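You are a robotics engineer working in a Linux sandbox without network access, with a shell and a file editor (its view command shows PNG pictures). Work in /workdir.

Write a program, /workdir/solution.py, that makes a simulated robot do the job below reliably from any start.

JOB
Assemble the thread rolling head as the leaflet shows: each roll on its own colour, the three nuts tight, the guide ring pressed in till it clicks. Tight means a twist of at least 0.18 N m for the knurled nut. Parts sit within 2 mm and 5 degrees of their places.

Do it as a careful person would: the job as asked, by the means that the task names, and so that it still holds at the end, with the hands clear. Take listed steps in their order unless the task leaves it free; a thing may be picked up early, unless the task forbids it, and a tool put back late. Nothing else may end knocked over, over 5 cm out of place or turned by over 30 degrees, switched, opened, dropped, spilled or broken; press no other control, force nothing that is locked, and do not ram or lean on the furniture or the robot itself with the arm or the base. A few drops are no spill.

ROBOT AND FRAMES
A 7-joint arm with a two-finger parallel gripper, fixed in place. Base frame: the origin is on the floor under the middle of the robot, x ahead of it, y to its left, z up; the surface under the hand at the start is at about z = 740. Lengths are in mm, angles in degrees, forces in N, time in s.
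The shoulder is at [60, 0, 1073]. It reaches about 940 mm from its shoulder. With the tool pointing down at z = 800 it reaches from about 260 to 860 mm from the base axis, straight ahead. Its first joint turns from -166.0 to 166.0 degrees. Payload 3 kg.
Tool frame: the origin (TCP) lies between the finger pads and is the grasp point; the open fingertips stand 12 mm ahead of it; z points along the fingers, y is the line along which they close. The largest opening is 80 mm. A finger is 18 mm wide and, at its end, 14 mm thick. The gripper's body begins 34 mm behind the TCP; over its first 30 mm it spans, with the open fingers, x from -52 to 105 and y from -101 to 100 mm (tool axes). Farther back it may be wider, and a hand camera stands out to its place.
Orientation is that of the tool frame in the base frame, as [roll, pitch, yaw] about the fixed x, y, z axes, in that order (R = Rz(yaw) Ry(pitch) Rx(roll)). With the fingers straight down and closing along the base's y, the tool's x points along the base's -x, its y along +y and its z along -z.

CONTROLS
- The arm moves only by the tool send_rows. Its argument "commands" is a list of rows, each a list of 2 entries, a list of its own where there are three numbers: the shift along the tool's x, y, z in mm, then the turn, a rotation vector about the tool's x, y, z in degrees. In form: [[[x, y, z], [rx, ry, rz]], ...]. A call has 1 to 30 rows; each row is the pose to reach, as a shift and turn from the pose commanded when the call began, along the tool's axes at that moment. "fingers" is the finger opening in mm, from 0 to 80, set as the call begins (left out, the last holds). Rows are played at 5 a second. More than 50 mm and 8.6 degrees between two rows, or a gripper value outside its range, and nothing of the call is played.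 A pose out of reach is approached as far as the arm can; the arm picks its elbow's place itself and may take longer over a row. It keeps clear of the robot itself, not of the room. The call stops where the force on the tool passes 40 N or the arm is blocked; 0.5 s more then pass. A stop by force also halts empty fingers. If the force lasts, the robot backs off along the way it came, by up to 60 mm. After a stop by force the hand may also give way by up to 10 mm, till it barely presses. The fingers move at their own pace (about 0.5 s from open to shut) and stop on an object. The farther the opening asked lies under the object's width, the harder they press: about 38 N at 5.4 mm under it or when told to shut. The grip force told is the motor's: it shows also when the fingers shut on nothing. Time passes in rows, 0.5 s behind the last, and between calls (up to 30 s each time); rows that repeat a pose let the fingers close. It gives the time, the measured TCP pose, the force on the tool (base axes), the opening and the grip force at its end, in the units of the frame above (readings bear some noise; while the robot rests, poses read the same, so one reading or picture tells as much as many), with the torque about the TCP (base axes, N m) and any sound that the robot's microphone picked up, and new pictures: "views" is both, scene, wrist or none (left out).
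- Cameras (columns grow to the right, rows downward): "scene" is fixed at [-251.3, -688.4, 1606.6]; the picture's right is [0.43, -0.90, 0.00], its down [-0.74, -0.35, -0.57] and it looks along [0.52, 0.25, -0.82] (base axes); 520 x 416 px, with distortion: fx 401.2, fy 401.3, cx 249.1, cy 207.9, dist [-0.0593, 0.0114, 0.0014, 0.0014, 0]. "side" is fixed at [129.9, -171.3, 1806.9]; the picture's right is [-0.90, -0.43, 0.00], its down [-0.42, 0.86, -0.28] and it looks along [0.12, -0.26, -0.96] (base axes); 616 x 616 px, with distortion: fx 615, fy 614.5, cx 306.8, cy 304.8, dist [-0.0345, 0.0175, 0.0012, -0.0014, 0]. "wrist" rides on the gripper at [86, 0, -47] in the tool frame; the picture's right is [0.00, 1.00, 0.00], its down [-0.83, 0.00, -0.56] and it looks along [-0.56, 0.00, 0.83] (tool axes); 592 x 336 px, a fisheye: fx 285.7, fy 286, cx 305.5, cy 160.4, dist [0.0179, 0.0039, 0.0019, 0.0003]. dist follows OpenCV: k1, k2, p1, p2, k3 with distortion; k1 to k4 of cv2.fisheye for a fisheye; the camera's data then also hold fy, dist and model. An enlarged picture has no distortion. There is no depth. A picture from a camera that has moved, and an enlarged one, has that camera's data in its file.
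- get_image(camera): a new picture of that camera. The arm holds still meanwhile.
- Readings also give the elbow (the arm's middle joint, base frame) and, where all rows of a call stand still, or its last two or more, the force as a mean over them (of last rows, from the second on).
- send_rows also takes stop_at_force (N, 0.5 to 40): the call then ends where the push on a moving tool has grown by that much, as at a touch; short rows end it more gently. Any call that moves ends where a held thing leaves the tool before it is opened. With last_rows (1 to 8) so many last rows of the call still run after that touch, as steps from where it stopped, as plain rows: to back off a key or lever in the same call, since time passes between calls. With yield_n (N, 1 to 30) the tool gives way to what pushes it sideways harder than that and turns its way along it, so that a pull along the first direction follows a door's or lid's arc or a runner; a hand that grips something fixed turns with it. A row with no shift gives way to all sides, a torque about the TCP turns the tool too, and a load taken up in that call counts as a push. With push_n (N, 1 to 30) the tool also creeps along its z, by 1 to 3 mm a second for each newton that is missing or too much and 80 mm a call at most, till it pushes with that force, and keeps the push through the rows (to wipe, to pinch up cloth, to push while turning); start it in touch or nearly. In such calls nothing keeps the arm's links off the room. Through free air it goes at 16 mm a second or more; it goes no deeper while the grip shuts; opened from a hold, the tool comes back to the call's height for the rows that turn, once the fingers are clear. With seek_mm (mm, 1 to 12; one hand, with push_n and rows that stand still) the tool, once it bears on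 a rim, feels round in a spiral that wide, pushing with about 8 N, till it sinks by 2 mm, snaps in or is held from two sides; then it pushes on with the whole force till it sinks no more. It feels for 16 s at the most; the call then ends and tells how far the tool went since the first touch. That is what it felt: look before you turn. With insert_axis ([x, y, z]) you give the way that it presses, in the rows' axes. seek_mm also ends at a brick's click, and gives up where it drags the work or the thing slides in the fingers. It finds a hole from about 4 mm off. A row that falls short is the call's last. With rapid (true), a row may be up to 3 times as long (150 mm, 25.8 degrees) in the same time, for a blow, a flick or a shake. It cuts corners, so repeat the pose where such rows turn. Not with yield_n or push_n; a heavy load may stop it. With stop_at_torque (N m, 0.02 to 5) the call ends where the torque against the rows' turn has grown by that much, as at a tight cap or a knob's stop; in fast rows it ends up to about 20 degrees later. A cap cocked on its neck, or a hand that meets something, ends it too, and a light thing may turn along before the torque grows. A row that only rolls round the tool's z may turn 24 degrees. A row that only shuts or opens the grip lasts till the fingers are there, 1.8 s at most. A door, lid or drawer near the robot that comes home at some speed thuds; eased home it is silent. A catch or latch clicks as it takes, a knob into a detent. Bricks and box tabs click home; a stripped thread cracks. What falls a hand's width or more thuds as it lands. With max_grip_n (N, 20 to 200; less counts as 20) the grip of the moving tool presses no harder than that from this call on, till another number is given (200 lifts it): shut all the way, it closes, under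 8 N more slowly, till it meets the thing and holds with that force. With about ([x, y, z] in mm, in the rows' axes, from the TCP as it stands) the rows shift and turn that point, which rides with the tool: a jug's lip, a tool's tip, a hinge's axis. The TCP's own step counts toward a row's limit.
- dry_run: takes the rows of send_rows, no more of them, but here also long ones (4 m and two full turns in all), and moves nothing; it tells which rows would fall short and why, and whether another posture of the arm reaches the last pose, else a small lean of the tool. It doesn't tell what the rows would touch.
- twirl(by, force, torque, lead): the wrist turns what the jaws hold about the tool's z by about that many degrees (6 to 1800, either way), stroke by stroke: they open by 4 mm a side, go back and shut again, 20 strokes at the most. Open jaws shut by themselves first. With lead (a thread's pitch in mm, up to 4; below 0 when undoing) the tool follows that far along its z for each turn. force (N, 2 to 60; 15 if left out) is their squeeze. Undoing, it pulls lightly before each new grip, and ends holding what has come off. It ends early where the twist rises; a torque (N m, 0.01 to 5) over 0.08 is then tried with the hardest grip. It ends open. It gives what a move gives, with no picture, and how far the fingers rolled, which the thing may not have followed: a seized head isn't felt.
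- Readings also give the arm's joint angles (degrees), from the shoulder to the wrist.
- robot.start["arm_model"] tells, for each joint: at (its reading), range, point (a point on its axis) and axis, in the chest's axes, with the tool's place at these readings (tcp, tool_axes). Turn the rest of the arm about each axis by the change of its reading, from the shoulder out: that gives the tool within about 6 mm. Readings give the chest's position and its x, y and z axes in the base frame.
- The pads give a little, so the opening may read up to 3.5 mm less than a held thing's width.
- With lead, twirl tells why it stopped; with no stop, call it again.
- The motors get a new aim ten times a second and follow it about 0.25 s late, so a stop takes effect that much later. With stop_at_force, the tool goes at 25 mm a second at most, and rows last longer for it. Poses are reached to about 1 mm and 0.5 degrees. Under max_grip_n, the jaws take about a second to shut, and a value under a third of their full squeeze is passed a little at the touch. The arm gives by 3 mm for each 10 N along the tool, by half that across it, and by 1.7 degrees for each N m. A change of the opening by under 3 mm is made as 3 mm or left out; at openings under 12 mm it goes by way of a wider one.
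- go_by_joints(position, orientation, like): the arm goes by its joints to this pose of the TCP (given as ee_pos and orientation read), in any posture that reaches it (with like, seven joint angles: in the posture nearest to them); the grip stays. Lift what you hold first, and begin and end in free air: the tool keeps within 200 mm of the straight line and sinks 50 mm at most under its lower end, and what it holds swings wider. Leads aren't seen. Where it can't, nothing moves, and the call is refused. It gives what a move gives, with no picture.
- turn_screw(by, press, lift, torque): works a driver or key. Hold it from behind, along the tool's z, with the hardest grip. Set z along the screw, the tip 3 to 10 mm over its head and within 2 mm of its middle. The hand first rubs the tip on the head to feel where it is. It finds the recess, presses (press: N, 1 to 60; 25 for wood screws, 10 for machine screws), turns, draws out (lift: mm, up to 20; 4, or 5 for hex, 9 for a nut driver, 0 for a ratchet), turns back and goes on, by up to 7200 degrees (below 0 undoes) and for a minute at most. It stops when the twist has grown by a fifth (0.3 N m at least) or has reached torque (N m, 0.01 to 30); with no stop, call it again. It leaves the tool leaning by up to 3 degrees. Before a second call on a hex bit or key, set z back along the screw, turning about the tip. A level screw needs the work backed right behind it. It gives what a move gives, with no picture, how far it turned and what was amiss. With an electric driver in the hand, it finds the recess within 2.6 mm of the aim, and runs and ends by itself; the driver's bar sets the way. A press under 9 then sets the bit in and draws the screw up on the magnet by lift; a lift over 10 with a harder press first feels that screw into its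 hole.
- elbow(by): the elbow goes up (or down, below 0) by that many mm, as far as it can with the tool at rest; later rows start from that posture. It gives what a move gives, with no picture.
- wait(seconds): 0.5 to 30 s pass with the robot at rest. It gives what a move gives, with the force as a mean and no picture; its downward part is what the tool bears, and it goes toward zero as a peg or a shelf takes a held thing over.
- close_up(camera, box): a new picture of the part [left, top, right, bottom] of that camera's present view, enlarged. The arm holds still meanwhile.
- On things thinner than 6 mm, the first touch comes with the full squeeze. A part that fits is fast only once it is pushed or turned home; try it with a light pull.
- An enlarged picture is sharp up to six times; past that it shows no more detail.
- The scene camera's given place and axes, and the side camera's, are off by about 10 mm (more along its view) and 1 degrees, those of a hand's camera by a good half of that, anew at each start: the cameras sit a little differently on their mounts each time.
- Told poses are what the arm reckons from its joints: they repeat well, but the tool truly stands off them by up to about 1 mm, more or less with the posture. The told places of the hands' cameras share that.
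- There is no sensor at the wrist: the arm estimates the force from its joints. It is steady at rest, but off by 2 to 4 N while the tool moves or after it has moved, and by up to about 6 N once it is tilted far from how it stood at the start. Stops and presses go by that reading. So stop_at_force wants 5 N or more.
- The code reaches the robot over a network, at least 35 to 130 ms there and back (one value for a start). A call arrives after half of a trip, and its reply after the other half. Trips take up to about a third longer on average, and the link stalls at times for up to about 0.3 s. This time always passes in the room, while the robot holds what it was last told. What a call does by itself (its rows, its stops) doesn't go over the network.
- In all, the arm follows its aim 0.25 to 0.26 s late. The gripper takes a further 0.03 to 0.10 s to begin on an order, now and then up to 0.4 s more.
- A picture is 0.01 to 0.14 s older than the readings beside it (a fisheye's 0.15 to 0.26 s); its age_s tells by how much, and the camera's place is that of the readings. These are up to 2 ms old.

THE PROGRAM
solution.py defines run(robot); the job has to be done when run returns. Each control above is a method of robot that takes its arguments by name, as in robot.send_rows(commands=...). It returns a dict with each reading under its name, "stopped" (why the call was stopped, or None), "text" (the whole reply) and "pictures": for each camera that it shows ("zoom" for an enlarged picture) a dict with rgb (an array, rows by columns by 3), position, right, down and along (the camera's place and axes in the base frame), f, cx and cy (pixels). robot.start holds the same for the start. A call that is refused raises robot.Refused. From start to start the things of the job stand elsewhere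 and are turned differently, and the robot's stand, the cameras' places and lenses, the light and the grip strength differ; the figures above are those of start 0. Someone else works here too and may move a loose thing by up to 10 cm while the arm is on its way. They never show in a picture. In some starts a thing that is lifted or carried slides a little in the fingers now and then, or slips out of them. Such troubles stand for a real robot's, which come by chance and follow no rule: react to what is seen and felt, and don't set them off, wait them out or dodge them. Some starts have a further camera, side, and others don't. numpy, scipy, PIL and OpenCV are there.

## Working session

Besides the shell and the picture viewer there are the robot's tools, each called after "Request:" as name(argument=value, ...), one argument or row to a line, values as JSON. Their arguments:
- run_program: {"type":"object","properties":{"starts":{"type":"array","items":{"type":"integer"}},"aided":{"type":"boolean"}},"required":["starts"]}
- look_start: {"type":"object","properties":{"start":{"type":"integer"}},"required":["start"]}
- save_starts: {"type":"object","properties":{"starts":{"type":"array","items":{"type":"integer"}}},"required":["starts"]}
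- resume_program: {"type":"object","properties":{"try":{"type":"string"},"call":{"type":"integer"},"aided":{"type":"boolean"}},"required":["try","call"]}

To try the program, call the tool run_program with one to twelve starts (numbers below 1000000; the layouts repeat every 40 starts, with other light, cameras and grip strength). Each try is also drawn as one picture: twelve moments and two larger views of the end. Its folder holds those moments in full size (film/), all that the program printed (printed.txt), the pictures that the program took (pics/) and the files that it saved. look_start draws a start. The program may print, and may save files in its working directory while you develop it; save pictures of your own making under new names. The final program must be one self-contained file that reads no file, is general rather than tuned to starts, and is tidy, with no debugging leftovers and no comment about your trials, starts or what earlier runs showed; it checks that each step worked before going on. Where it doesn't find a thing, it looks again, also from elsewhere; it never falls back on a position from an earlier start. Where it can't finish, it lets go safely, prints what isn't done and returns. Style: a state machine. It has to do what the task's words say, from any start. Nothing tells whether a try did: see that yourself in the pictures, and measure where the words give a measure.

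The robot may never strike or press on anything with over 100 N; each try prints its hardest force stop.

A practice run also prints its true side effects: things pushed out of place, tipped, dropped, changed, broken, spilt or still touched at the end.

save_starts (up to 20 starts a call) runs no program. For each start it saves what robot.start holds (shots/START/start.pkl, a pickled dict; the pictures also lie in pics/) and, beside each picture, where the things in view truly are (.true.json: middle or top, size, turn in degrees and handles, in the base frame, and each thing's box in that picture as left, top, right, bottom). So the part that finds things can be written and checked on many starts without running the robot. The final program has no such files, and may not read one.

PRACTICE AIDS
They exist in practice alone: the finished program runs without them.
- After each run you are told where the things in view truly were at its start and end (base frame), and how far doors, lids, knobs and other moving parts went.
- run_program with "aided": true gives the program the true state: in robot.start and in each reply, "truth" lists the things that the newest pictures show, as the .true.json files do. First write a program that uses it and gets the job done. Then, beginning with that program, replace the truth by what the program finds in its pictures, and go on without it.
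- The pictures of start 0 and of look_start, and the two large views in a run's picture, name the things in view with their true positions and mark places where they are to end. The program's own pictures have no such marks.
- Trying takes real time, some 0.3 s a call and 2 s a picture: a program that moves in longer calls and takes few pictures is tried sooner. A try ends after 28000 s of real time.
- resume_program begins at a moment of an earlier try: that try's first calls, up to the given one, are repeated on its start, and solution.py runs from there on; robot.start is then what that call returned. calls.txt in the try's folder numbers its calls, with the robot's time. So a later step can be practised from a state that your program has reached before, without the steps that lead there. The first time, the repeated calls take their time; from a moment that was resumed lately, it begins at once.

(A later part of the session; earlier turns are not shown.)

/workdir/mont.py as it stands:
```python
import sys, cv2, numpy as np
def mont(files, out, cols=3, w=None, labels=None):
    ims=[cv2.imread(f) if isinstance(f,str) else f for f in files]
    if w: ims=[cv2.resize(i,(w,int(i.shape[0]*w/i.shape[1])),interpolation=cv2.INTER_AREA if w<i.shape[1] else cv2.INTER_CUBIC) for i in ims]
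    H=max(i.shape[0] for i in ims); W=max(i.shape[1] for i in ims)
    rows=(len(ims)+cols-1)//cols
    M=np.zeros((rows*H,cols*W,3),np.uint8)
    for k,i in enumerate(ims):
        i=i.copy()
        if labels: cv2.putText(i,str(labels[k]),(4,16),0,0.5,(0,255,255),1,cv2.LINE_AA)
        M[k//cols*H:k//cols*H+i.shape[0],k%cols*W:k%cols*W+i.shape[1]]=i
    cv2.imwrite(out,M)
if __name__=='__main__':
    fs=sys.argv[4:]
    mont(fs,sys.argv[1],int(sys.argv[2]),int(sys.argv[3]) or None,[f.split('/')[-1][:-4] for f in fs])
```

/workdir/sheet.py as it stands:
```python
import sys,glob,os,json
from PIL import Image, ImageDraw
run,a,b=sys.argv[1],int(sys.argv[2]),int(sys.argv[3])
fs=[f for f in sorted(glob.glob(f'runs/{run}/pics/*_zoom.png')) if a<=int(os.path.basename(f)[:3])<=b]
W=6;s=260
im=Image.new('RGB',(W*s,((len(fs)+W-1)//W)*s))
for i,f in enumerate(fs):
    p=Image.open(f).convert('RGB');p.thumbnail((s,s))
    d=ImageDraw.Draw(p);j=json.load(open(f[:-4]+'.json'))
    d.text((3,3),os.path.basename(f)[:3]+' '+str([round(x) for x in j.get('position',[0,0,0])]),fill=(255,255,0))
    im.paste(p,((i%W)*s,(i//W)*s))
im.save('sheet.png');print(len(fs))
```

View /workdir/sheet.png

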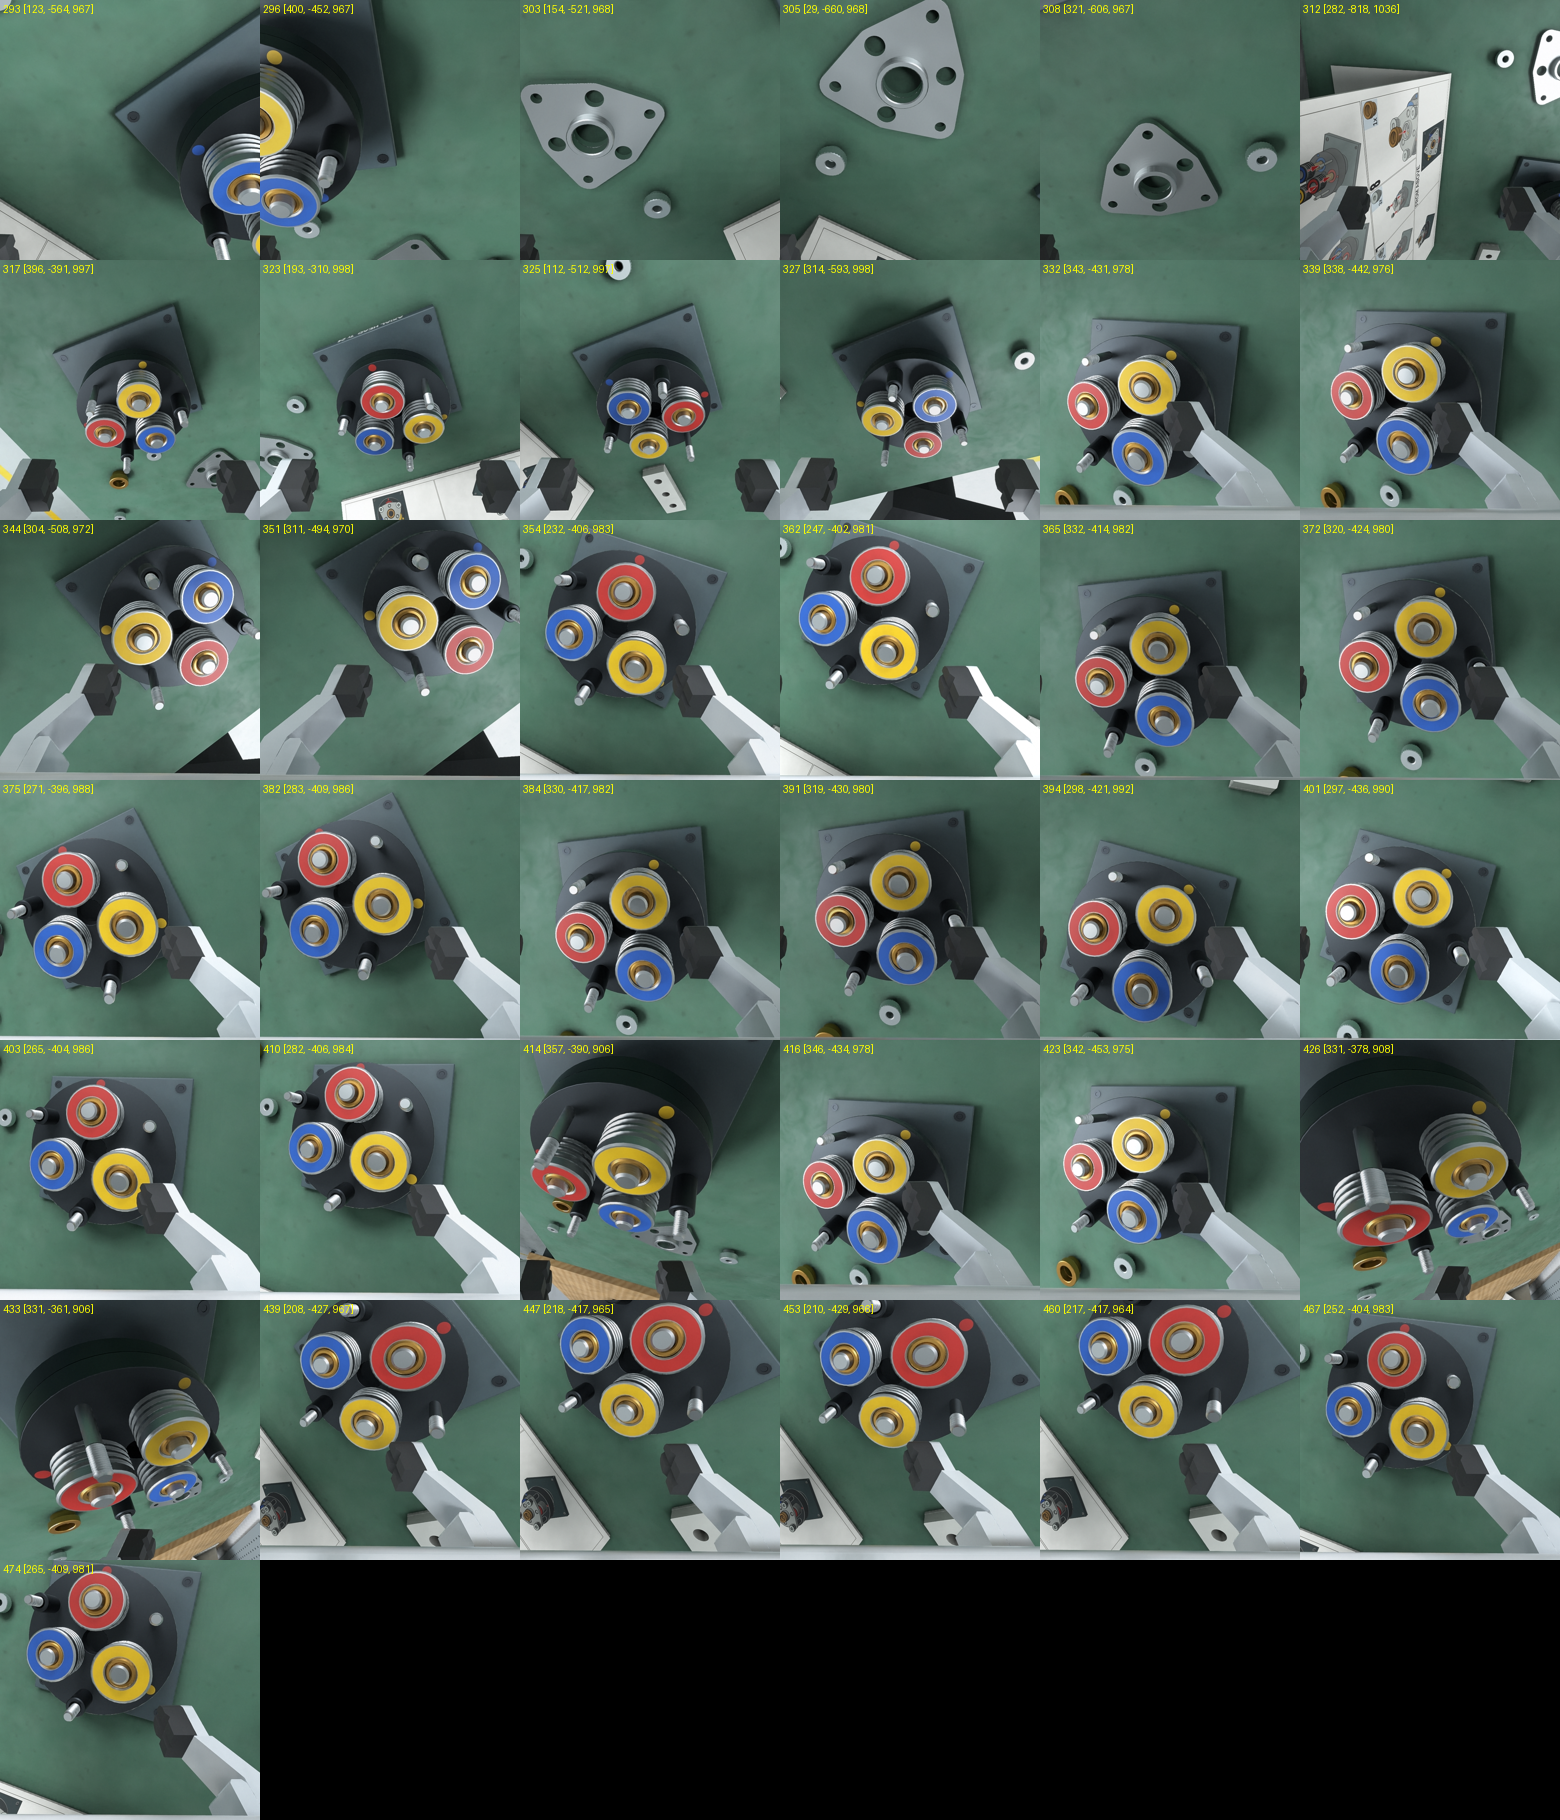

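```bash
cd /workdir && wc src/* && cat src/d_*.py
```

```text
   118    495   3763 src/a_head.py
   200   1154   9625 src/b_vision.py
   396   2503  20076 src/c_parts.py
   240   1559  13097 src/d_bench.py
   194   1068   9165 src/e_arm.py
   778   4470  39371 src/f_machine.py
    50    280   2242 src/x1.py
    26    127   1345 src/x2.py
    20     87    874 src/x3.py
     9     55    426 src/x_38.py
    35    215   1717 src/x_drag.py
    50    208   1850 src/x_drop.py
    55    277   2447 src/x_drop_old.py
    22    129   1102 src/x_hook.py
     2     12     90 src/x_one.py
     2     11     58 src/x_short.py
     1      8     43 src/x_survey.py
    37    210   1924 src/x_twist.py
    50    251   2189 src/xbase.py
    61    168   3244 src/xvis.py
   111    533   4988 src/z_dev.py
  2457  13820 119636 total
# ---------------------------------------------------------------- the bench

BASE_HALF, BASE_HEIGHT = 80.0, 13.0
NECK_RADIUS, FACE_THICKNESS = 40.0, 30.0
LEAFLET_WIDTH, LEAFLET_LENGTH, LEAFLET_SLOPE = 420.0, 300.0, 51.0
CLUTTER_HEIGHT = 18.0
HAND = np.vstack([box_points((-22, -101, -55), (22, 101, -34), 11), box_points((-32, -103, -105), (32, 103, -55), 16),
                  box_points((-53, -24, -92), (-25, 24, -42), 12), box_points((66, -18, -76), (106, 18, -36), 12),
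                  box_points((25, -8, -105), (75, 8, -60), 16), box_points((-48, -90, -170), (48, 48, -105), 32)])


def wrist_at(tool):
    """Where the wrist's middle lies when the arm stretches toward this tool pose."""
    along = tool[:3, 2]
    flange = tool[:3, 3] - FLANGE * along
    outward = flange - SHOULDER
    return flange - 88 * unit(outward - (outward @ along) * along)


def reachable(tool):
    """Whether the elbow and the wrist keep off their stops at this tool pose."""
    wrist = wrist_at(tool) - SHOULDER
    span = np.linalg.norm(wrist)
    if not 230 < span < LONGEST_SPAN - 1:
        return False
    at_wrist = np.arccos((span ** 2 + FOREARM ** 2 - UPPER_ARM ** 2) / (2 * span * FOREARM))
    forearm_dip = at_wrist - np.arcsin(wrist[2] / span)
    lean = np.arctan2(tool[:3, 2] @ unit(wrist * [1, 1, 0]), -tool[2, 2])
    return np.degrees(forearm_dip + lean) < 98


def prism_gap(level_gap, points, top):
    rise = points[:, 2] - top
    return np.where((level_gap > 0) & (rise > 0), np.hypot(level_gap, rise), np.maximum(level_gap, rise))


def cylinder_gap(points, centre, radius, top):
    return prism_gap(apart(points, centre) - radius, points, top)


def part_gap(points, part):
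    gap = cylinder_gap(points, part.middle, part.spread, part.top)
    if part.kind is PLATE:
        return np.minimum(gap, cylinder_gap(points, part.middle, PLATE_REACH, part.frame[2, 3] + PLATE_THICKNESS))
    return gap


class Bench:
    """What is known of the bench: the head, the leaflet, the mat, the parts and other clutter."""
    STEP = 2.0

    def __init__(self, body):
        self.body = body
        self.z = body[2, 3] - FACE_HEIGHT
        self.studs = apply(body, polar(STUD_CIRCLE, 60 + 120 * np.arange(3)))
        self.loose, self.fitted, self.clutter = [], [], []
        self.leaflet = None
        self.grid = level_grid(body[:3, 3] - 660, body[:3, 3] + 660, self.z, self.STEP)
        self.bare, self.white, self.table = np.zeros((3, *self.grid.shape[:2]), bool)
        self.clutter_gap = np.full(self.bare.shape, 1e3, np.float32)

    def cells(self, table, points):
        index = np.round((points[..., :2] - self.grid[0, 0, :2]) / self.STEP).astype(int)
        index = np.clip(index, 0, min(table.shape) - 1)
        return table[index[..., 1], index[..., 0]]

    def solids(self):
        """The head with all that is fitted to it, as prisms: the points round each, its bottom and its top."""
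        rim, centre = np.arange(0, 360, 15), self.body[:3, 3]
        yield apply(self.body, polar(np.sqrt(2) * BASE_HALF, (45, 135, 225, 315))), self.z, self.z + BASE_HEIGHT
        yield centre + polar(NECK_RADIUS, rim), self.z + BASE_HEIGHT, centre[2]
        yield centre + polar(FACE_RADIUS, rim), centre[2] - FACE_THICKNESS, centre[2]
        for stud in self.studs:
            yield stud + polar(STUD_RADIUS, rim), stud[2], stud[2] + STUD_LENGTH
        for part in self.fitted:
            yield part.middle + polar(part.kind.radius, rim), max(part.bottom, centre[2]), part.top
            if part.kind is PLATE:
                yield part.outline, part.bottom, part.bottom + PLATE_THICKNESS

    def hide_above(self, view, level):
        """Hides the leaflet, and what stands out of the head over this level; gives the view."""
        for points, bottom, top in self.solids():
            if top > level + 2:
                view.hide(np.vstack([points * [1, 1, 0] + z * Z for z in (max(bottom, level + 2), top)]), 2)
        if self.leaflet:
            place, half = self.leaflet
            sheet = box_points((0, -half, 0), (LEAFLET_LENGTH, half, 0), 20) @ turn(Y, -LEAFLET_SLOPE).T
            view.hide(apply(place, np.vstack([sheet, sheet * [1, 1, 0]])))
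        return view

    def ledges(self):
        """The levels on which a part may come to rest on the head, each with places that cover it."""
        kinds = [part.kind for part in self.fitted]
        if PLATE in kinds:
            upper = [SLEEVE.height + PLATE_THICKNESS]
        else:
            upper = [0, ROLLS[0].height] if ROLLS[0] in kinds else [0]
        base = [(x, y) for x in (-66, -22, 22, 66) for y in (-66, -22, 22, 66) if np.hypot(x, y) > NECK_RADIUS]
        face = [(x, y) for x in (-44, 0, 44) for y in (-44, 0, 44)]
        for height, places in [(BASE_HEIGHT - FACE_HEIGHT, base)] + [(height, face) for height in upper]:
            yield self.body[2, 3] + height, apply(self.body, [(x, y, height) for x, y in places])

    def map_ground(self, view):
        """Enters where the view shows bare mat, and where something pale."""
        self.hide_above(view, self.z - 2)
        looks = materials(view)
        pixels = view.project(self.grid)
        steep = apart(self.grid, view.position) < 1.5 * (view.position[2] - self.z)
        self.bare |= steep & (sample(looks["mat"], pixels) > 0.6)
        self.white |= steep & (sample(looks["steel"], pixels) > 0.6)

    def map_fixtures(self):
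        """Finds the table's outline and the leaflet's foot; tells whether the leaflet was seen."""
        mat = patch_areas(ndimage.binary_opening(self.bare, iterations=3)) * self.STEP ** 2 > 3e4
        if not mat.any():
            return False
        outline = cv2.convexHull(np.argwhere(mat)[:, ::-1].astype(np.int32))
        self.table = cv2.fillConvexPoly(np.zeros(mat.shape, np.uint8), outline, 1) > 0
        solid = ndimage.binary_opening(self.white & ~self.bare, iterations=2)
        border = self.grid[solid & ndimage.binary_dilation(mat, iterations=2)] - self.body[:3, 3]
        best, leaflet = 110, None
        for yaw in bearing(self.body[:3, 0]) + 180 + np.arange(-50, 50, 0.5):
            back, across, _ = (border @ turn(Z, yaw)).T
            counts, edges = np.histogram(back, np.arange(110, 330, 2))
            counts = np.convolve(counts, np.ones(2), "valid")
            if counts.max() > best:
                best, depth = counts.max(), edges[counts.argmax() + 1]
                foot = np.sort(across[abs(back - depth) < 3])
                inside = np.searchsorted(foot, foot + LEAFLET_WIDTH + 4) - np.arange(len(foot))
                ends = foot[inside.argmax()], foot[inside.argmax() + inside.max() - 1]
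                middle = self.body[:3, 3] + turn(Z, yaw) @ [depth - 2, np.mean(ends), -FACE_HEIGHT]
                leaflet = pose(middle, turn(Z, yaw)), LEAFLET_WIDTH - min(ends[1] - ends[0], LEAFLET_WIDTH) / 2
        self.leaflet = leaflet
        return leaflet is not None

    def map_clutter(self):
        """Enters the pale things that are no parts."""
        solid = self.white & ~self.bare & self.table
        for part in self.loose:
            solid &= apart(self.grid, part.middle) > part.kind.extent + 5
        solid = patch_areas(ndimage.binary_opening(solid, iterations=2)) * self.STEP ** 2 > 1500
        labels, count = ndimage.label(solid)
        self.clutter = [self.grid[labels == label] + CLUTTER_HEIGHT * Z for label in range(1, count + 1)]
        if count:
            self.clutter_gap = ndimage.distance_transform_edt(~solid) * self.STEP - self.STEP / 2

    def observe(self, view, lost=None):
        """Brings the list of loose parts up to date with the view, and with guesses at a lost kind of part."""
        self.hide_above(view, self.z - 2)
        looks = materials(view)
        self.loose = [part for part in self.loose
                      if part.lying or sample(looks["mat"], view.project(part.face_points())).mean() < 0.8]
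        for part in filter(self.may_stand, sight_parts(view, looks, self.z)):
            rivals = [other for other in self.loose if overlap(part, other)]
            if all(not other.checked and other.sureness < part.sureness for other in rivals):
                self.enter(part)
        if lost:
            shapes = [part.outline for part in self.loose if part.checked]
            shapes += [np.vstack([top, top - CLUTTER_HEIGHT * Z]) for top in self.clutter]
            known = np.any([view.hidden] + [view.mask(points, 3) for points in shapes], 0)
            self.loose += [guess for guess in sight_strays(lost, view, looks, self.z, known)
                           if self.cells(self.table, guess.middle)
                           and not any(overlap(guess, other) for other in self.loose if other.kind is lost)]

    def enter(self, part):
        self.loose = [other for other in self.loose if not overlap(part, other)] + [part]

    def cleared(self):
        """The bench as it would be with no loose parts on it."""
        bench = copy(self)
        bench.loose = []
        return bench

    def forget(self, part):
        self.loose = [other for other in self.loose if other is not part]

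    def admits(self, part, slack):
        """Whether the part could be where it seems to be, without sinking into the bench, the head or a known part."""
        depths = [self.z - part.bottom, -self.base_gap(part.outline).min(),
                  min(self.body[2, 3] - part.bottom, FACE_RADIUS - apart(part.middle, self.body[:3, 3]),
                      part.top - self.body[2, 3] + FACE_THICKNESS)]
        depths += [2 + min(other.top - part.bottom,
                           other.kind.radius + part.kind.radius - apart(part.middle, other.middle))
                   for other in self.loose if other.checked and other.kind is not part.kind]
        return max(depths) < slack

    def may_stand(self, part):
        rim = part.middle * [1, 1, 0] + polar(part.kind.radius - 3, np.arange(0, 360, 45), self.z + 1)
        return self.cells(self.table, rim).all() and min(self.base_gap(rim).min(), self.leaflet_gap(rim).min()) > 0

    def open_places(self, extent, near):
        """Bare places for a part of this extent, away from other things and the table's edge; the nearest first."""
        places = self.grid[::10, ::10].reshape(-1, 3)
        rims = places[:, None] + polar(extent + 25, np.arange(0, 360, 20))
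        margin = self.cells(ndimage.distance_transform_edt(self.table), places) * self.STEP - extent
        good = self.cells(self.bare, rims).all(1) & (self.gap(places + Z) > extent + 30) & (margin > 25)
        cost = (apart(places, near) + 4 * np.maximum(80 - margin, 0)
                + 3 * np.maximum(210 - apart(places, self.body[:3, 3]), 0)
                + 5 * np.maximum(abs(apart(places, SHOULDER) - 590) - 115, 0))
        return places[good][np.argsort(cost[good])]

    def leaflet_gap(self, points):
        if self.leaflet is None:
            return np.full(len(points), 1e3)
        place, half = self.leaflet
        back, across, up = apply(np.linalg.inv(place), points).T
        cos, sin, _ = polar(1, LEAFLET_SLOPE)
        along = np.clip(back * cos + up * sin, 0, LEAFLET_LENGTH)
        front = np.where(up * cos > back * sin, np.hypot(back - along * cos, up - along * sin),
                         np.maximum(up - LEAFLET_LENGTH * sin, up * cos - back * sin))
        side = abs(across) - half
        return np.where((front > 0) & (side > 0), np.hypot(front, side), np.maximum(front, side))

    def base_gap(self, points):
        local = abs(apply(np.linalg.inv(self.body), points)[:, :2]) - BASE_HALF
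        return prism_gap(np.linalg.norm(np.maximum(local, 0), axis=1) + np.minimum(local.max(1), 0),
                         points, self.z + BASE_HEIGHT)

    def gap(self, points, ignore=None):
        """Each point's distance from the nearest thing on the bench."""
        gaps = [self.leaflet_gap(points), self.base_gap(points),
                cylinder_gap(points, self.body[:3, 3], FACE_RADIUS, self.body[2, 3]),
                prism_gap(self.cells(self.clutter_gap, points), points, self.z + CLUTTER_HEIGHT)]
        gaps += [cylinder_gap(points, stud, STUD_RADIUS, stud[2] + STUD_LENGTH) for stud in self.studs]
        gaps += [part_gap(points, part) for part in self.loose + self.fitted if part is not ignore]
        return np.min(gaps, 0)

    def height_over(self, tool, opening):
        """How far the hand could sink and still keep clear of the bench's top."""
        fingers = apply(tool, np.vstack(finger_points(opening)))
        return min(fingers[:, 2].min() - 1, apply(tool, HAND)[:, 2].min() - 6) - self.z

    def room(self, tool, opening, ignore=None):
        """The room round the fingers, and that round the rest of the hand and the forearm."""
        wrist = wrist_at(tool)
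        arm = np.vstack([apply(tool, -FLANGE * Z), wrist + np.arange(0, 250, 50)[:, None] * unit(SHOULDER - wrist)])
        return (self.gap(apply(tool, np.vstack(finger_points(opening))), ignore).min(),
                min(self.gap(apply(tool, HAND)).min(), self.gap(arm).min() - 60))
```

```bash
cd /workdir && python3 build.py z_dev && cat src/z_dev.py | sed -n 1,111p && cat src/c_parts.py | sed -n 200,396p
```

```text
import pickle, traceback, base64, zlib, sys, time


class Logged:
    def __init__(self, robot):
        self.robot, self.start, self.Refused = robot, robot.start, robot.Refused
        self.calls = []
        self.state = ''

    def __getattr__(self, name):
        def call(**kw):
            r = getattr(self.robot, name)(**kw)
            self.calls.append((self.state, name, kw, {k: v for k, v in r.items() if k != 'pictures'}))
            if r.get('stopped') and 'stop_at_force' not in kw and 'stop_at_torque' not in kw or 'heard' in r['text']:
                print('  !', len(self.calls), self.state, r.get('ee_pos'), r.get('grip_width'), r.get('stopped'), r.get('heard'))
            return r
        return call


DEV_TEXT = 330
STOP_AT = None
RESUME = None


def snapshot(m):
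    def enc(o):
        if isinstance(o, Part): return ('Part', o.kind.name, o.frame, o.sureness, o.checked)
        if isinstance(o, Step): return ('Step', o.kind.name, o.seat, o.mouth)
        if isinstance(o, Grasp): return ('Grasp', enc(o.part), o.heading, o.lean, o.bank, o.cost, o.by_ends, o.ahead)
        if isinstance(o, list): return [enc(x) for x in o]
        return o
    d = {k: enc(v) for k, v in m.__dict__.items() if k not in ('robot', 'arm', 'bench', 'overviews') and not callable(v)}
    b = m.bench and {k: enc(v) for k, v in m.bench.__dict__.items() if k not in ('grid', 'clutter_gap', 'clutter')}
    return zlib.compress(pickle.dumps((d, b, m.arm.mount, (m.arm.shut, m.arm.clicked))))


def restore(m, blob):
    K = {k.name: k for k in KINDS}
    def dec(o):
        if isinstance(o, tuple) and isinstance(o[0], str) and o[0] == 'Part': return Part(K[o[1]], *o[2:])
        if isinstance(o, tuple) and isinstance(o[0], str) and o[0] == 'Step': return Step(K[o[1]], o[2], o[3])
        if isinstance(o, tuple) and isinstance(o[0], str) and o[0] == 'Grasp': return Grasp(dec(o[1]), *o[2:])
        if isinstance(o, list): return [dec(x) for x in o]
        return o
    d, b, m.arm.mount, (m.arm.shut, m.arm.clicked) = pickle.loads(zlib.decompress(blob))
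    m.__dict__.update({k: dec(v) for k, v in d.items()})
    if b:
        m.bench = Bench(m.body)
        m.bench.__dict__.update({k: dec(v) for k, v in b.items()})
        m.bench.map_clutter()
        for p in m.bench.loose:
            if m.part is not None and p.kind is m.part.kind and np.allclose(p.frame, m.part.frame): m.part = p


def report(self, edges, kind, frame, found, match):
    t = self.arm.tool
    d = t[:3, :3].T @ (found[:3, 3] - frame[:3, 3])
    w = t[:3, :3].T @ Rotation.from_matrix(found[:3, :3] @ frame[:3, :3].T).as_rotvec(degrees=True)
    print(f'  inhand {match:.2f}', d.round(2), w.round(1), 'w', self.arm.width)


Assembly.report = report


def run(robot):
    log = Logged(robot)
    views, snaps = [], []
    if RESUME:
        log.start = dict(robot.get_image(camera='wrist'))
        log.start.update({k: v for k, v in robot.wait(seconds=0.5).items() if k != 'pictures'})
    m = Assembly(log)
    look = m.arm.look
    def logged_look(*a, **k):
        v = look(*a, **k)
        views.append(dict(call=len(log.calls), state=log.state, png=cv2.imencode('.png', v.rgb.astype(np.uint8))[1], f=v.focal, c=v.centre,
                          position=v.position, axes=v.axes, tool=m.arm.tool, width=m.arm.width, held=m.held,
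                          kind=m.part and m.part.kind.name, frame=m.part and m.part.frame, seat=m.steps[0].seat if m.steps else None))
        return v
    m.arm.look = logged_look
    first = 'find_head'
    if RESUME:
        first, blob = RESUME
        restore(m, base64.b85decode(blob))
    out = open('dev.txt', 'w'); real = sys.stdout; sys.stdout = out
    names = [n for n in STATES if hasattr(Assembly, n)]
    def wrapped(name):
        f = getattr(Assembly, name)
        def g():
            log.state = name
            snaps.append((len(log.calls), name, len(m.steps), snapshot(m)))
            if name in LOUD: print(f'{name} c{len(log.calls)} t{m.arm.reply["time_s"]:.0f}', m.steps[0].kind.name if m.steps else '', flush=True)
            if STOP_AT and STOP_AT(name, m): raise SystemExit
            return f(m)
        g.__name__ = name
        return g
    for n in names: setattr(m, n, wrapped(n))
    if RESUME: m.find_head = getattr(m, first)
    try:
        m.run()
    except SystemExit:
        pass
    except Exception:
        traceback.print_exc(file=sys.stdout, limit=-3)
    print('END', 'steps left', len(m.steps))
    sys.stdout = real; out.close()
    print(open('dev.txt').read().split('\n')[-2])
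    pickle.dump(dict(calls=log.calls, views=views, snaps=snaps, truth=robot.start.get('truth'), drops=globals().get('_rng', {}).get('log')), open('log.pkl', 'wb'))


STATES = 'find_head calibrate survey choose search make_room draw_near approach grip relay carry align insert withdraw tighten press check resume_nut finish recover give_up'.split()
LOUD = ('make_room', 'survey', 'choose', 'relay', 'search', 'recover', 'finish')
    def fit_held(self, kind, frame, tool):
        """The match and the frame of a part that was gripped as in this frame, and may have slid or turned since."""
        x, y, z = tool[:3, :3].T
        ahead = np.cross(y, Z)
        yaws, spins = (range(-25, 26), (Z,)) if kind is PLATE else ([0], ())
        _, frame = self.search(kind, spun(frame, yaws), (ahead,), 2.5)
        match, level = self.refine(kind, frame, (ahead, y), spins)
        tilted = [swung(shifted(frame, -drop * Z), turn(y, tilt), tool[:3, 3])
                  for tilt in range(-15, 16, 3) for drop in (2, 13)]
        _, slid = self.search(kind, tilted, (ahead, Z), 6)
        _, slid = self.search(kind, spun(slid, yaws), (ahead, Z), 1)
        slid_match, slid = self.refine(kind, slid, (x, y, z), (y, *spins))
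        return (slid_match, slid) if slid_match > match + 0.08 else (match, level)

    def fit_seated(self, kind, seat):
        """The match and the frame of a part that sits in this place, or higher."""
        crown = kind if kind is PLATE else kind.crown
        across = self.view.axes[:, 0]
        frames = [shifted(seat, 8 * Z + aside * across) for aside in np.linspace(-1.5, 1.5, 11)]
        _, frame = self.search(crown, frames, (Z,), 12)
        return self.refine(crown, frame, (Z, across))

    def fit_fallen(self, kind, frames):
        """The match and the frame of a part that lies about as in one of the frames."""
        _, frame = self.search(kind, frames, (X, Y), 5)
        return self.refine(kind, frame, (X, Y), (Z,))


@dataclass(eq=False)
class Part:
    kind: Kind
    frame: np.ndarray
    sureness: float = 1.0
    checked: bool = True    # whether its kind and posture are beyond doubt

    @cached_property
    def middle(self):
        return apply(self.frame, self.kind.height / 2 * Z)

    @cached_property
    def tilt(self):
        return angle_between(self.frame[:3, 2], Z)

    @cached_property
    def outline(self):
        """Points round its foot, its shoulder and its top."""
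        kind, rim = self.kind, np.arange(0, 360, 20)
        brim = np.where(rim % 120 == 60, PLATE_REACH, 44.0) if kind is PLATE else kind.radius
        return apply(self.frame, np.vstack([polar(kind.collar or brim, rim), polar(brim, rim, kind.shoulder),
                                            polar(kind.radius, rim, kind.height)]))

    @cached_property
    def top(self):
        return self.outline[:, 2].max()

    @cached_property
    def bottom(self):
        return self.outline[:, 2].min()

    @cached_property
    def spread(self):
        """How far it reaches from its middle, a plate's brim aside."""
        return np.hypot(self.kind.radius, self.kind.height / 2 * np.sin(np.radians(self.tilt)))

    @property
    def upright(self):
        return self.tilt < 20

    @property
    def lying(self):
        return 20 <= self.tilt < 135

    def face_points(self):
        """Points on its top face."""
        kind = self.kind
        return apply(self.frame, polar((kind.radius + kind.bore) / 2, np.arange(0, 360, 30), kind.height))

    def end_for_end(self):
        return replace(self, frame=self.frame @ pose(self.kind.height * Z, turn(X, 180)))


def resting(kind, place, tilt, direction):
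    """The frame of a part that rests on this place, its top tilted toward the direction."""
    part = Part(kind, pose(np.zeros(3), turn(Z, direction) @ turn(Y, tilt)))
    return shifted(part.frame, place - [*part.middle[:2], part.bottom])


def postures(kind, place):
    """The frames in which a part can rest on this place, in one list for each tilt."""
    if kind is PLATE:
        return [spun(pose(place), range(0, 120, 4))]
    return [[resting(kind, place, tilt, direction)
             for direction in range(0, 1 if tilt % 180 == 0 else 180 if tilt == 90 and not kind.collar else 360, 12)]
            for tilt in (0, *kind.fallen_tilts)]


def locate(kind, views, places, reach, possible):
    """The part of this kind, in any possible posture, that best fits the views round these places, or None."""
    rough, fine = Edges(*(view.halved() for view in views), most_points=50), Edges(*views)
    guesses = [rough.search(kind, frames, (X, Y), reach) for place in places for frames in postures(kind, place)]
    parts = []
    guesses = [frame for _, frame in sorted(guesses, key=lambda guess: -guess[0]) if possible(Part(kind, frame), 8)]
    for frame in guesses[:5]:
        _, rested = fine.search(kind, [frame], (X, Y), 2)
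        match, rested = fine.refine(kind, rested, (X, Y), (Z,))
        _, free = fine.search(kind, [rough.climb(kind, frame)[1]], (X, Y, Z), 1.7)
        free_match, free = fine.refine(kind, free, (X, Y, Z), (X, Y, Z))
        parts += [Part(kind, rested, match), Part(kind, free, free_match - 0.05)]
    part = max((part for part in parts if possible(part, 3)), key=lambda part: part.sureness, default=None)
    print("  locate", part and (round(float(part.sureness), 2), part.middle.round().tolist(), round(part.tilt)))
    return replace(part, kind=roll_by_paint(part, views)) if part and kind in ROLLS else part


def standing_score(kind, view, looks, grid):
    """How much the view looks as if such a part stood on each cell of the grid."""
    def mean(material, inner, outer, height=kind.height):
        return ring_mean(sample(looks[material], view.project(grid + height * Z)), inner, outer, 1.0)

    if kind is PLATE:
        level = PLATE_THICKNESS
        scores = [mean("steel", 21, 25, level), 1.3 * mean("steel", 27, 39, level), 1.3 - mean("steel", 0, 12),
                  1.15 - mean("steel", 66, 72, level), 1.4 - mean("steel", 50, 60, level)]
    elif kind is SLEEVE:
        scores = [mean("black", 0, 7.5, kind.height / 2) * mean("black", 0, 7.5),
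                  1.6 * mean("mat", 12, 17, kind.height / 2) - 0.2]
    else:
        scores = [mean(kind.material, kind.bore + 1 if kind.bore else 0, kind.radius - (2.5 if kind in ROLLS else 1)),
                  1.15 - 1.3 * mean(kind.material, kind.radius + 2, kind.radius + 5),
                  0.3 + 1.3 * mean("mat", kind.radius + 3, kind.radius + 12)]
        if kind.material != "steel":
            scores.append(1.5 - mean(kind.material, 0, kind.bore - 2))
    return np.min(scores, 0) * (mean("shown", 0, kind.radius + 3) > 0.93)


def candidates(kind, view, looks, bench_z):
    """Places where a patch of the right material and size suggests such a part."""
    labels, _ = ndimage.label(looks[kind.material] > 0.5)
    for rows, columns in ndimage.find_objects(labels):
        corners = [(column, row) for column in (columns.start, columns.stop) for row in (rows.start, rows.stop)]
        corners = view.on_level(corners, bench_z + kind.height)
        low, high = corners.min(0), corners.max(0)
        steep = apart(corners.mean(0), view.position) < 1.5 * (view.position[2] - bench_z) + 40
        if steep and kind.extent < apart(low, high) < 4 * kind.extent + 130:
            grid = level_grid(low - 16, high + 16, bench_z, 1.0)
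            score = cv2.GaussianBlur(standing_score(kind, view, looks, grid), (0, 0), 1.0)
            if score.max() > 0.5:
                yield Part(kind, pose(grid[np.unravel_index(score.argmax(), score.shape)]), score.max())


def sight_parts(view, looks, bench_z):
    """The parts that stand upright on the bench in this view, the surest first."""
    edges, found, parts = Edges(view), [], []
    for kind in KINDS:
        for part in candidates(kind, view, looks, bench_z):
            if part.sureness > (0.7 if kind.material == "steel" else 0.5):
                match, frame = edges.fit_standing(kind, part.frame)
                found.append(Part(kind, frame, match * part.sureness, False))
    for part in sorted(found, key=lambda part: -part.sureness):
        top = view.project(apply(part.frame, part.kind.height * Z))
        if part.sureness > 0.36 and not any(encloses(view.project(other.outline), top) for other in parts):
            parts.append(part)
    return parts


def sight_strays(kind, view, looks, level, known):
    """Guesses that a part of this kind is what makes an unknown patch on the mat."""
    things = ndimage.binary_opening((looks["shown"] - looks["mat"] > 0.5) & ~known, iterations=2)
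    labels, count = ndimage.label(ndimage.binary_fill_holes(things))
    material = looks[kind.material] + looks["steel"] * (kind in ROLLS)
    for patch in (labels == label for label in range(1, count + 1)):
        place = view.on_level(ndimage.center_of_mass(patch)[::-1], level + min(kind.radius, kind.height / 2))
        size = patch.sum() / view.pixels_per_mm(place) ** 2 / (kind.width * kind.height)
        surround = ndimage.binary_dilation(patch, iterations=5) & ~ndimage.binary_dilation(patch, iterations=2)
        if 0.25 < size < 4 and material[patch].mean() > 0.15 and looks["mat"][surround].mean() > 0.45:
            yield Part(kind, pose(np.r_[place[:2], level]), 0.3 * material[patch].mean() * min(size, 1), False)


def roll_by_paint(part, views):
    """The kind of roll whose colour the part's end faces show."""
    strengths = np.zeros(len(COLOURS))
    for view in views:
        for end in (part, part.end_for_end()):
            facing = max(unit(view.position - end.middle) @ end.frame[:3, 2] - 0.15, 0)
            paint = sample(view.rgb, view.project(end.face_points()))
            strengths += [facing * np.maximum(paint_strength(paint, colour), 0).sum() for colour in COLOURS]
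    return ROLLS[strengths.argmax()] if strengths.any() else part.kind


def encloses(pixels, pixel):
    return cv2.pointPolygonTest(cv2.convexHull(pixels.astype(np.float32)), pixel.tolist(), False) >= 0


def overlap(part, other):
    extent = sum(42.0 if p.kind is PLATE else p.kind.radius for p in (part, other))
    return apart(part.middle, other.middle) < extent - 1
```

Request:
run_program(
  starts=[400],
)

```text
start 400: the program ran to its end; ended at 1004 s after 524 calls; force stops 0; side effects: none; picture: runs/045_start400/film.png
truly, at the start (base frame, mm): roll spindle middle [525.0, -423.0, 763.0], turned 14.0 degrees; bronze bush middle [395.0, -532.0, 753.0], turned 31.0 degrees; red thread roll middle [183.0, -311.0, 753.0], turned 100.0 degrees; spacer sleeve middle [153.0, -491.0, 753.0], turned 92.0 degrees; roll spindle middle [560.0, -116.0, 763.0], turned -8.0 degrees; bronze bush middle [328.0, -564.0, 753.0], turned 53.0 degrees; yellow thread roll middle [380.0, -182.0, 753.0], turned 165.0 degrees; spacer sleeve middle [-29.0, -533.0, 753.0], turned 85.0 degrees; roll spindle middle [419.0, -493.0, 763.0], turned 48.0 degrees; bronze bush middle [497.0, -230.0, 753.0], turned 173.0 degrees; blue thread roll middle [279.0, -262.0, 753.0], turned -169.0 degrees; spacer sleeve middle [201.0, -588.0, 753.0], turned -144.0 degrees; head plate middle [122.0, -676.0, 748.0], turned 62.0 degrees; knurled nut middle [139.0, -542.0, 748.0], turned 119.0 degrees; knurled nut middle [-81.0, -567.0, 748.0], turned 178.0 degrees; knurled nut middle [199.0, -748.0, 748.0], turned 99.0 degrees
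truly, at the end (base frame, mm): roll spindle middle [246.0, -484.0, 819.0], turned -12.0 degrees; bronze bush middle [246.0, -485.0, 823.0], turned 56.0 degrees; red thread roll middle [231.0, -429.0, 823.0], turned 65.0 degrees; spacer sleeve middle [268.0, -403.0, 823.0], turned 22.0 degrees; roll spindle middle [287.0, -444.0, 820.0], turned -58.0 degrees; bronze bush middle [231.0, -429.0, 823.0], turned -168.0 degrees; yellow thread roll middle [287.0, -444.0, 823.0], turned -139.0 degrees; spacer sleeve middle [291.0, -490.0, 823.0], turned 120.0 degrees; roll spindle middle [231.0, -429.0, 820.0], turned 53.0 degrees; blue thread roll middle [246.0, -484.0, 823.0], turned 179.0 degrees; spacer sleeve middle [204.0, -466.0, 823.0], turned -165.0 degrees; head plate middle [246.0, -454.0, 845.0], turned 105.0 degrees; knurled nut middle [204.0, -466.0, 852.0], turned 43.0 degrees; knurled nut middle [268.0, -402.0, 852.0], turned 172.0 degrees; knurled nut middle [291.0, -489.0, 852.0], turned 82.0 degrees; flanged guide ring middle [255.0, -452.0, 854.0], turned -157.0 degrees
END steps left 0
```

```bash
cd /workdir && cat lib.py sh.py | head -80; grep -n "" runs/045_start400/dev.txt | sed -n '/yellow/,/head plate/p' | cut -c1-200 | head -70; sed -n 160,176p runs/044_start400/calls.txt | tr '\n' ';'
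```

```text
import pickle,sys,time,json,glob,build
exec(build.src)
np.set_printoptions(suppress=True,linewidth=170,precision=2)
from mont import mont
def overlay(v,kind,frame,size=None,px=450,label=None):
    p,t=facing_edges(kind,frame,v); uv=v.project(apply(frame,p))
    c=(uv.min(0)+uv.max(0))/2 if len(uv) else v.centre; h=size or (int(np.abs(uv-c).max()*1.15+12) if len(uv) else 200)
    k=px/(2*h); M=np.array([[k,0,px/2-k*c[0]],[0,k,px/2-k*c[1]]])
    im=cv2.warpAffine(v.rgb.astype(np.uint8)[...,::-1].copy(),M,(px,px),flags=cv2.INTER_CUBIC)
    for q in uv@M[:,:2].T+M[:,2]: cv2.circle(im,tuple(np.round(q*16).astype(int)),16,(255,0,255),-1,cv2.LINE_AA,4)
    if label: cv2.putText(im,label,(3,14),0,0.42,(0,255,255),1,cv2.LINE_AA)
    return im
def truth(s): return json.load(open(f'shots/{s}/pics/000_scene.true.json'))['things']
KN={k.name:k for k in KINDS}
def load(run): return pickle.load(open(glob.glob(f'/workdir/runs/{run}*/log.pkl')[0],'rb'))
def view_of(d):
    v=View(dict(rgb=cv2.imdecode(d['png'],1),f=d['f'],cx=d['c'][0],cy=d['c'][1]),d['position'],d['axes'])
    for f in finger_points(d['width']): v.hide(apply(d['tool'],f),4)
    return v
def bgr(v): return v.rgb.astype(np.uint8)[...,::-1].copy()
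def dots(im,v,kind,frame,col=(255,0,255)):
    p,t=facing_edges(kind,frame,v)
    for q in v.project(apply(frame,p)): cv2.circle(im,tuple(np.round(q*16).astype(int)),18,col,-1,cv2.LINE_AA,4)
    return im
exec(open('/workdir/src/z_dev.py').read().replace('def run(robot)','def dev_run(robot)').replace('Assembly.report = report',''))
class Fake:
    Refused=Exception
    start=dict(pictures=dict(wrist={}),ee_pos=[0,0,0],orientation=[0,0,0],grip_width=80)
def machine(L,state,left=None,nth=0,call=None):
    c,name,n,blob=[s for s in L['snaps'] if s[1]==state and left in (None,s[2]) and (call is None or s[0]>=call)][nth]
    m=Assembly(Fake); restore(m,blob)
    r=[x[3] for x in L['calls'][:c] if 'ee_pos' in x[3]]
    if r: m.arm.note(r[-1])
    return m
import sys,glob,re
run=sys.argv[1]; a=int(sys.argv[2]) if len(sys.argv)>2 else 0; b=int(sys.argv[3]) if len(sys.argv)>3 else 9999
c=0
for l in open(glob.glob(f'runs/{run}*/dev.txt')[0]):
    m=re.search(r'(?: c|! )(\d+) ',l)
    if m: c=int(m[1])
    if a<=c<=b: print(l.rstrip()[:170])
60:choose c141 t255 yellow thread roll
61:  grasp 20 0 0 61.0
62:  near 0.87 [ 0.6 -0.4] 0
63:  convey 278 278
64:  ! 151 carry [336.4, -305.2, 883.9] 0.0 stopped in row 8: the held thing left the tool; the commanded pose is now the measured one thud
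65:carry: stopped in row 8: the held thing left the tool; the commanded pose is now the measured one
66:recover c151 t276 yellow thread roll
67:search c153 t278 yellow thread roll
68:  locate (0.87, [366.0, -235.0, 753.0], 0)
69:choose c164 t303 yellow thread roll
70:  grasp 20 0 0 61.0
71:  near 0.86 [-0.1  0.5] 0
72:  convey 224 224
73:  inhand 0.79 [-0.18  0.05  0.  ] [0. 0. 0.] w 44.9
74:  left 0.1 [0.0, -1.0, -1.0] short 12
75:  check 0.77 [-0.   0.1  0.5]
76:choose c177 t329 spacer sleeve
77:  grasp 130 26 0 32.0
78:  near 0.73 [1.9 0.6] 0
79:relay c182 t341 spacer sleeve
80:  set down 26 [  75. -572.  764.] -40
81:  convey 115 115
82:  ! 184 relay [79.5, -567.9, 871.2] 0.0 stopped in row 16: the held thing left the tool; the commanded pose is now the measured one thud
83:relay: stopped in row 16: the held thing left the tool; the commanded pose is now the measured one
84:recover c184 t349 spacer sleeve
85:search c186 t352 spacer sleeve
86:  locate (0.61, [107.0, -545.0, 748.0], 90)
87:choose c199 t380 spacer sleeve
88:  grasp 110 0 0 32.0
89:  near 0.75 [ 1.6 -0.1] 0
90:  convey 122 122
91:  inhand 0.74 [-0.35  0.18 -0.  ] [0. 0. 0.] w 15.3
92:  left -0.1 [-0.8, 0.7, 4.5] short 0
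93:  check 0.62 [ 0.  -0.  -0.4]
94:choose c214 t413 spacer sleeve
95:  grasp 20 0 0 32.0
96:  near 0.83 [ 0.8 -1.2] 0
97:  convey 434 323
98:  inhand 0.76 [ 0.64  0.11 -0.  ] [0. 0. 0.] w 15.0
99:  left 0.2 [-0.4, 0.5, 3.6] short 0
100:  check 0.72 [0.1 0.1 1. ]
101:choose c228 t442 spacer sleeve
102:  grasp 124 22 0 32.036692165115255
103:  near 0.72 [-0.5 -0. ] 90
104:relay c234 t452 spacer sleeve
105:  set down 58 [  -5. -572.  764.] 40
106:  convey 110 110
107:search c239 t466 spacer sleeve
108:  locate (0.82, [-8.0, -568.0, 753.0], 0)
109:choose c247 t483 spacer sleeve
110:  grasp 20 0 0 32.0
111:  near 0.80 [ 0.2 -0.2] 0
112:  convey 455 322
113:  inhand 0.75 [0.37 0.27 0.  ] [0. 0. 0.] w 15.1
114:  left 43.4 [-0.1, -1.6, 0.7] short 0
115:  ! 260 insert [267.6, -401.7, 831.2] 15.1 stopped in row 2: it sank and bears again, or is held from two sides; the commanded pose is now the measured one None
116:  seek left -0.0 [0.4, 0.1, 1.6] stopped in row 2: it sank and bears again, or is held from two sides; the commanded pose is now the measured one
117:  check 0.72 [-1.   0.3 -0.9]
118:choose c263 t525 head plate
160 290.1 s send_rows;161 291.1 s send_rows;162 295.6 s send_rows;163 300.2 s send_rows;164 301.3 s send_rows;165 301.3 s close_up;166 306.1 s send_rows;167 306.2 s close_up;168 310.9 s send_rows;169 310.9 s close_up;170 315.6 s send_rows;171 315.6 s close_up;172 332.5 s send_rows;173 337.1 s send_rows;174 340.6 s send_rows;175 340.8 s close_up;176 342.6 s send_rows;
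```

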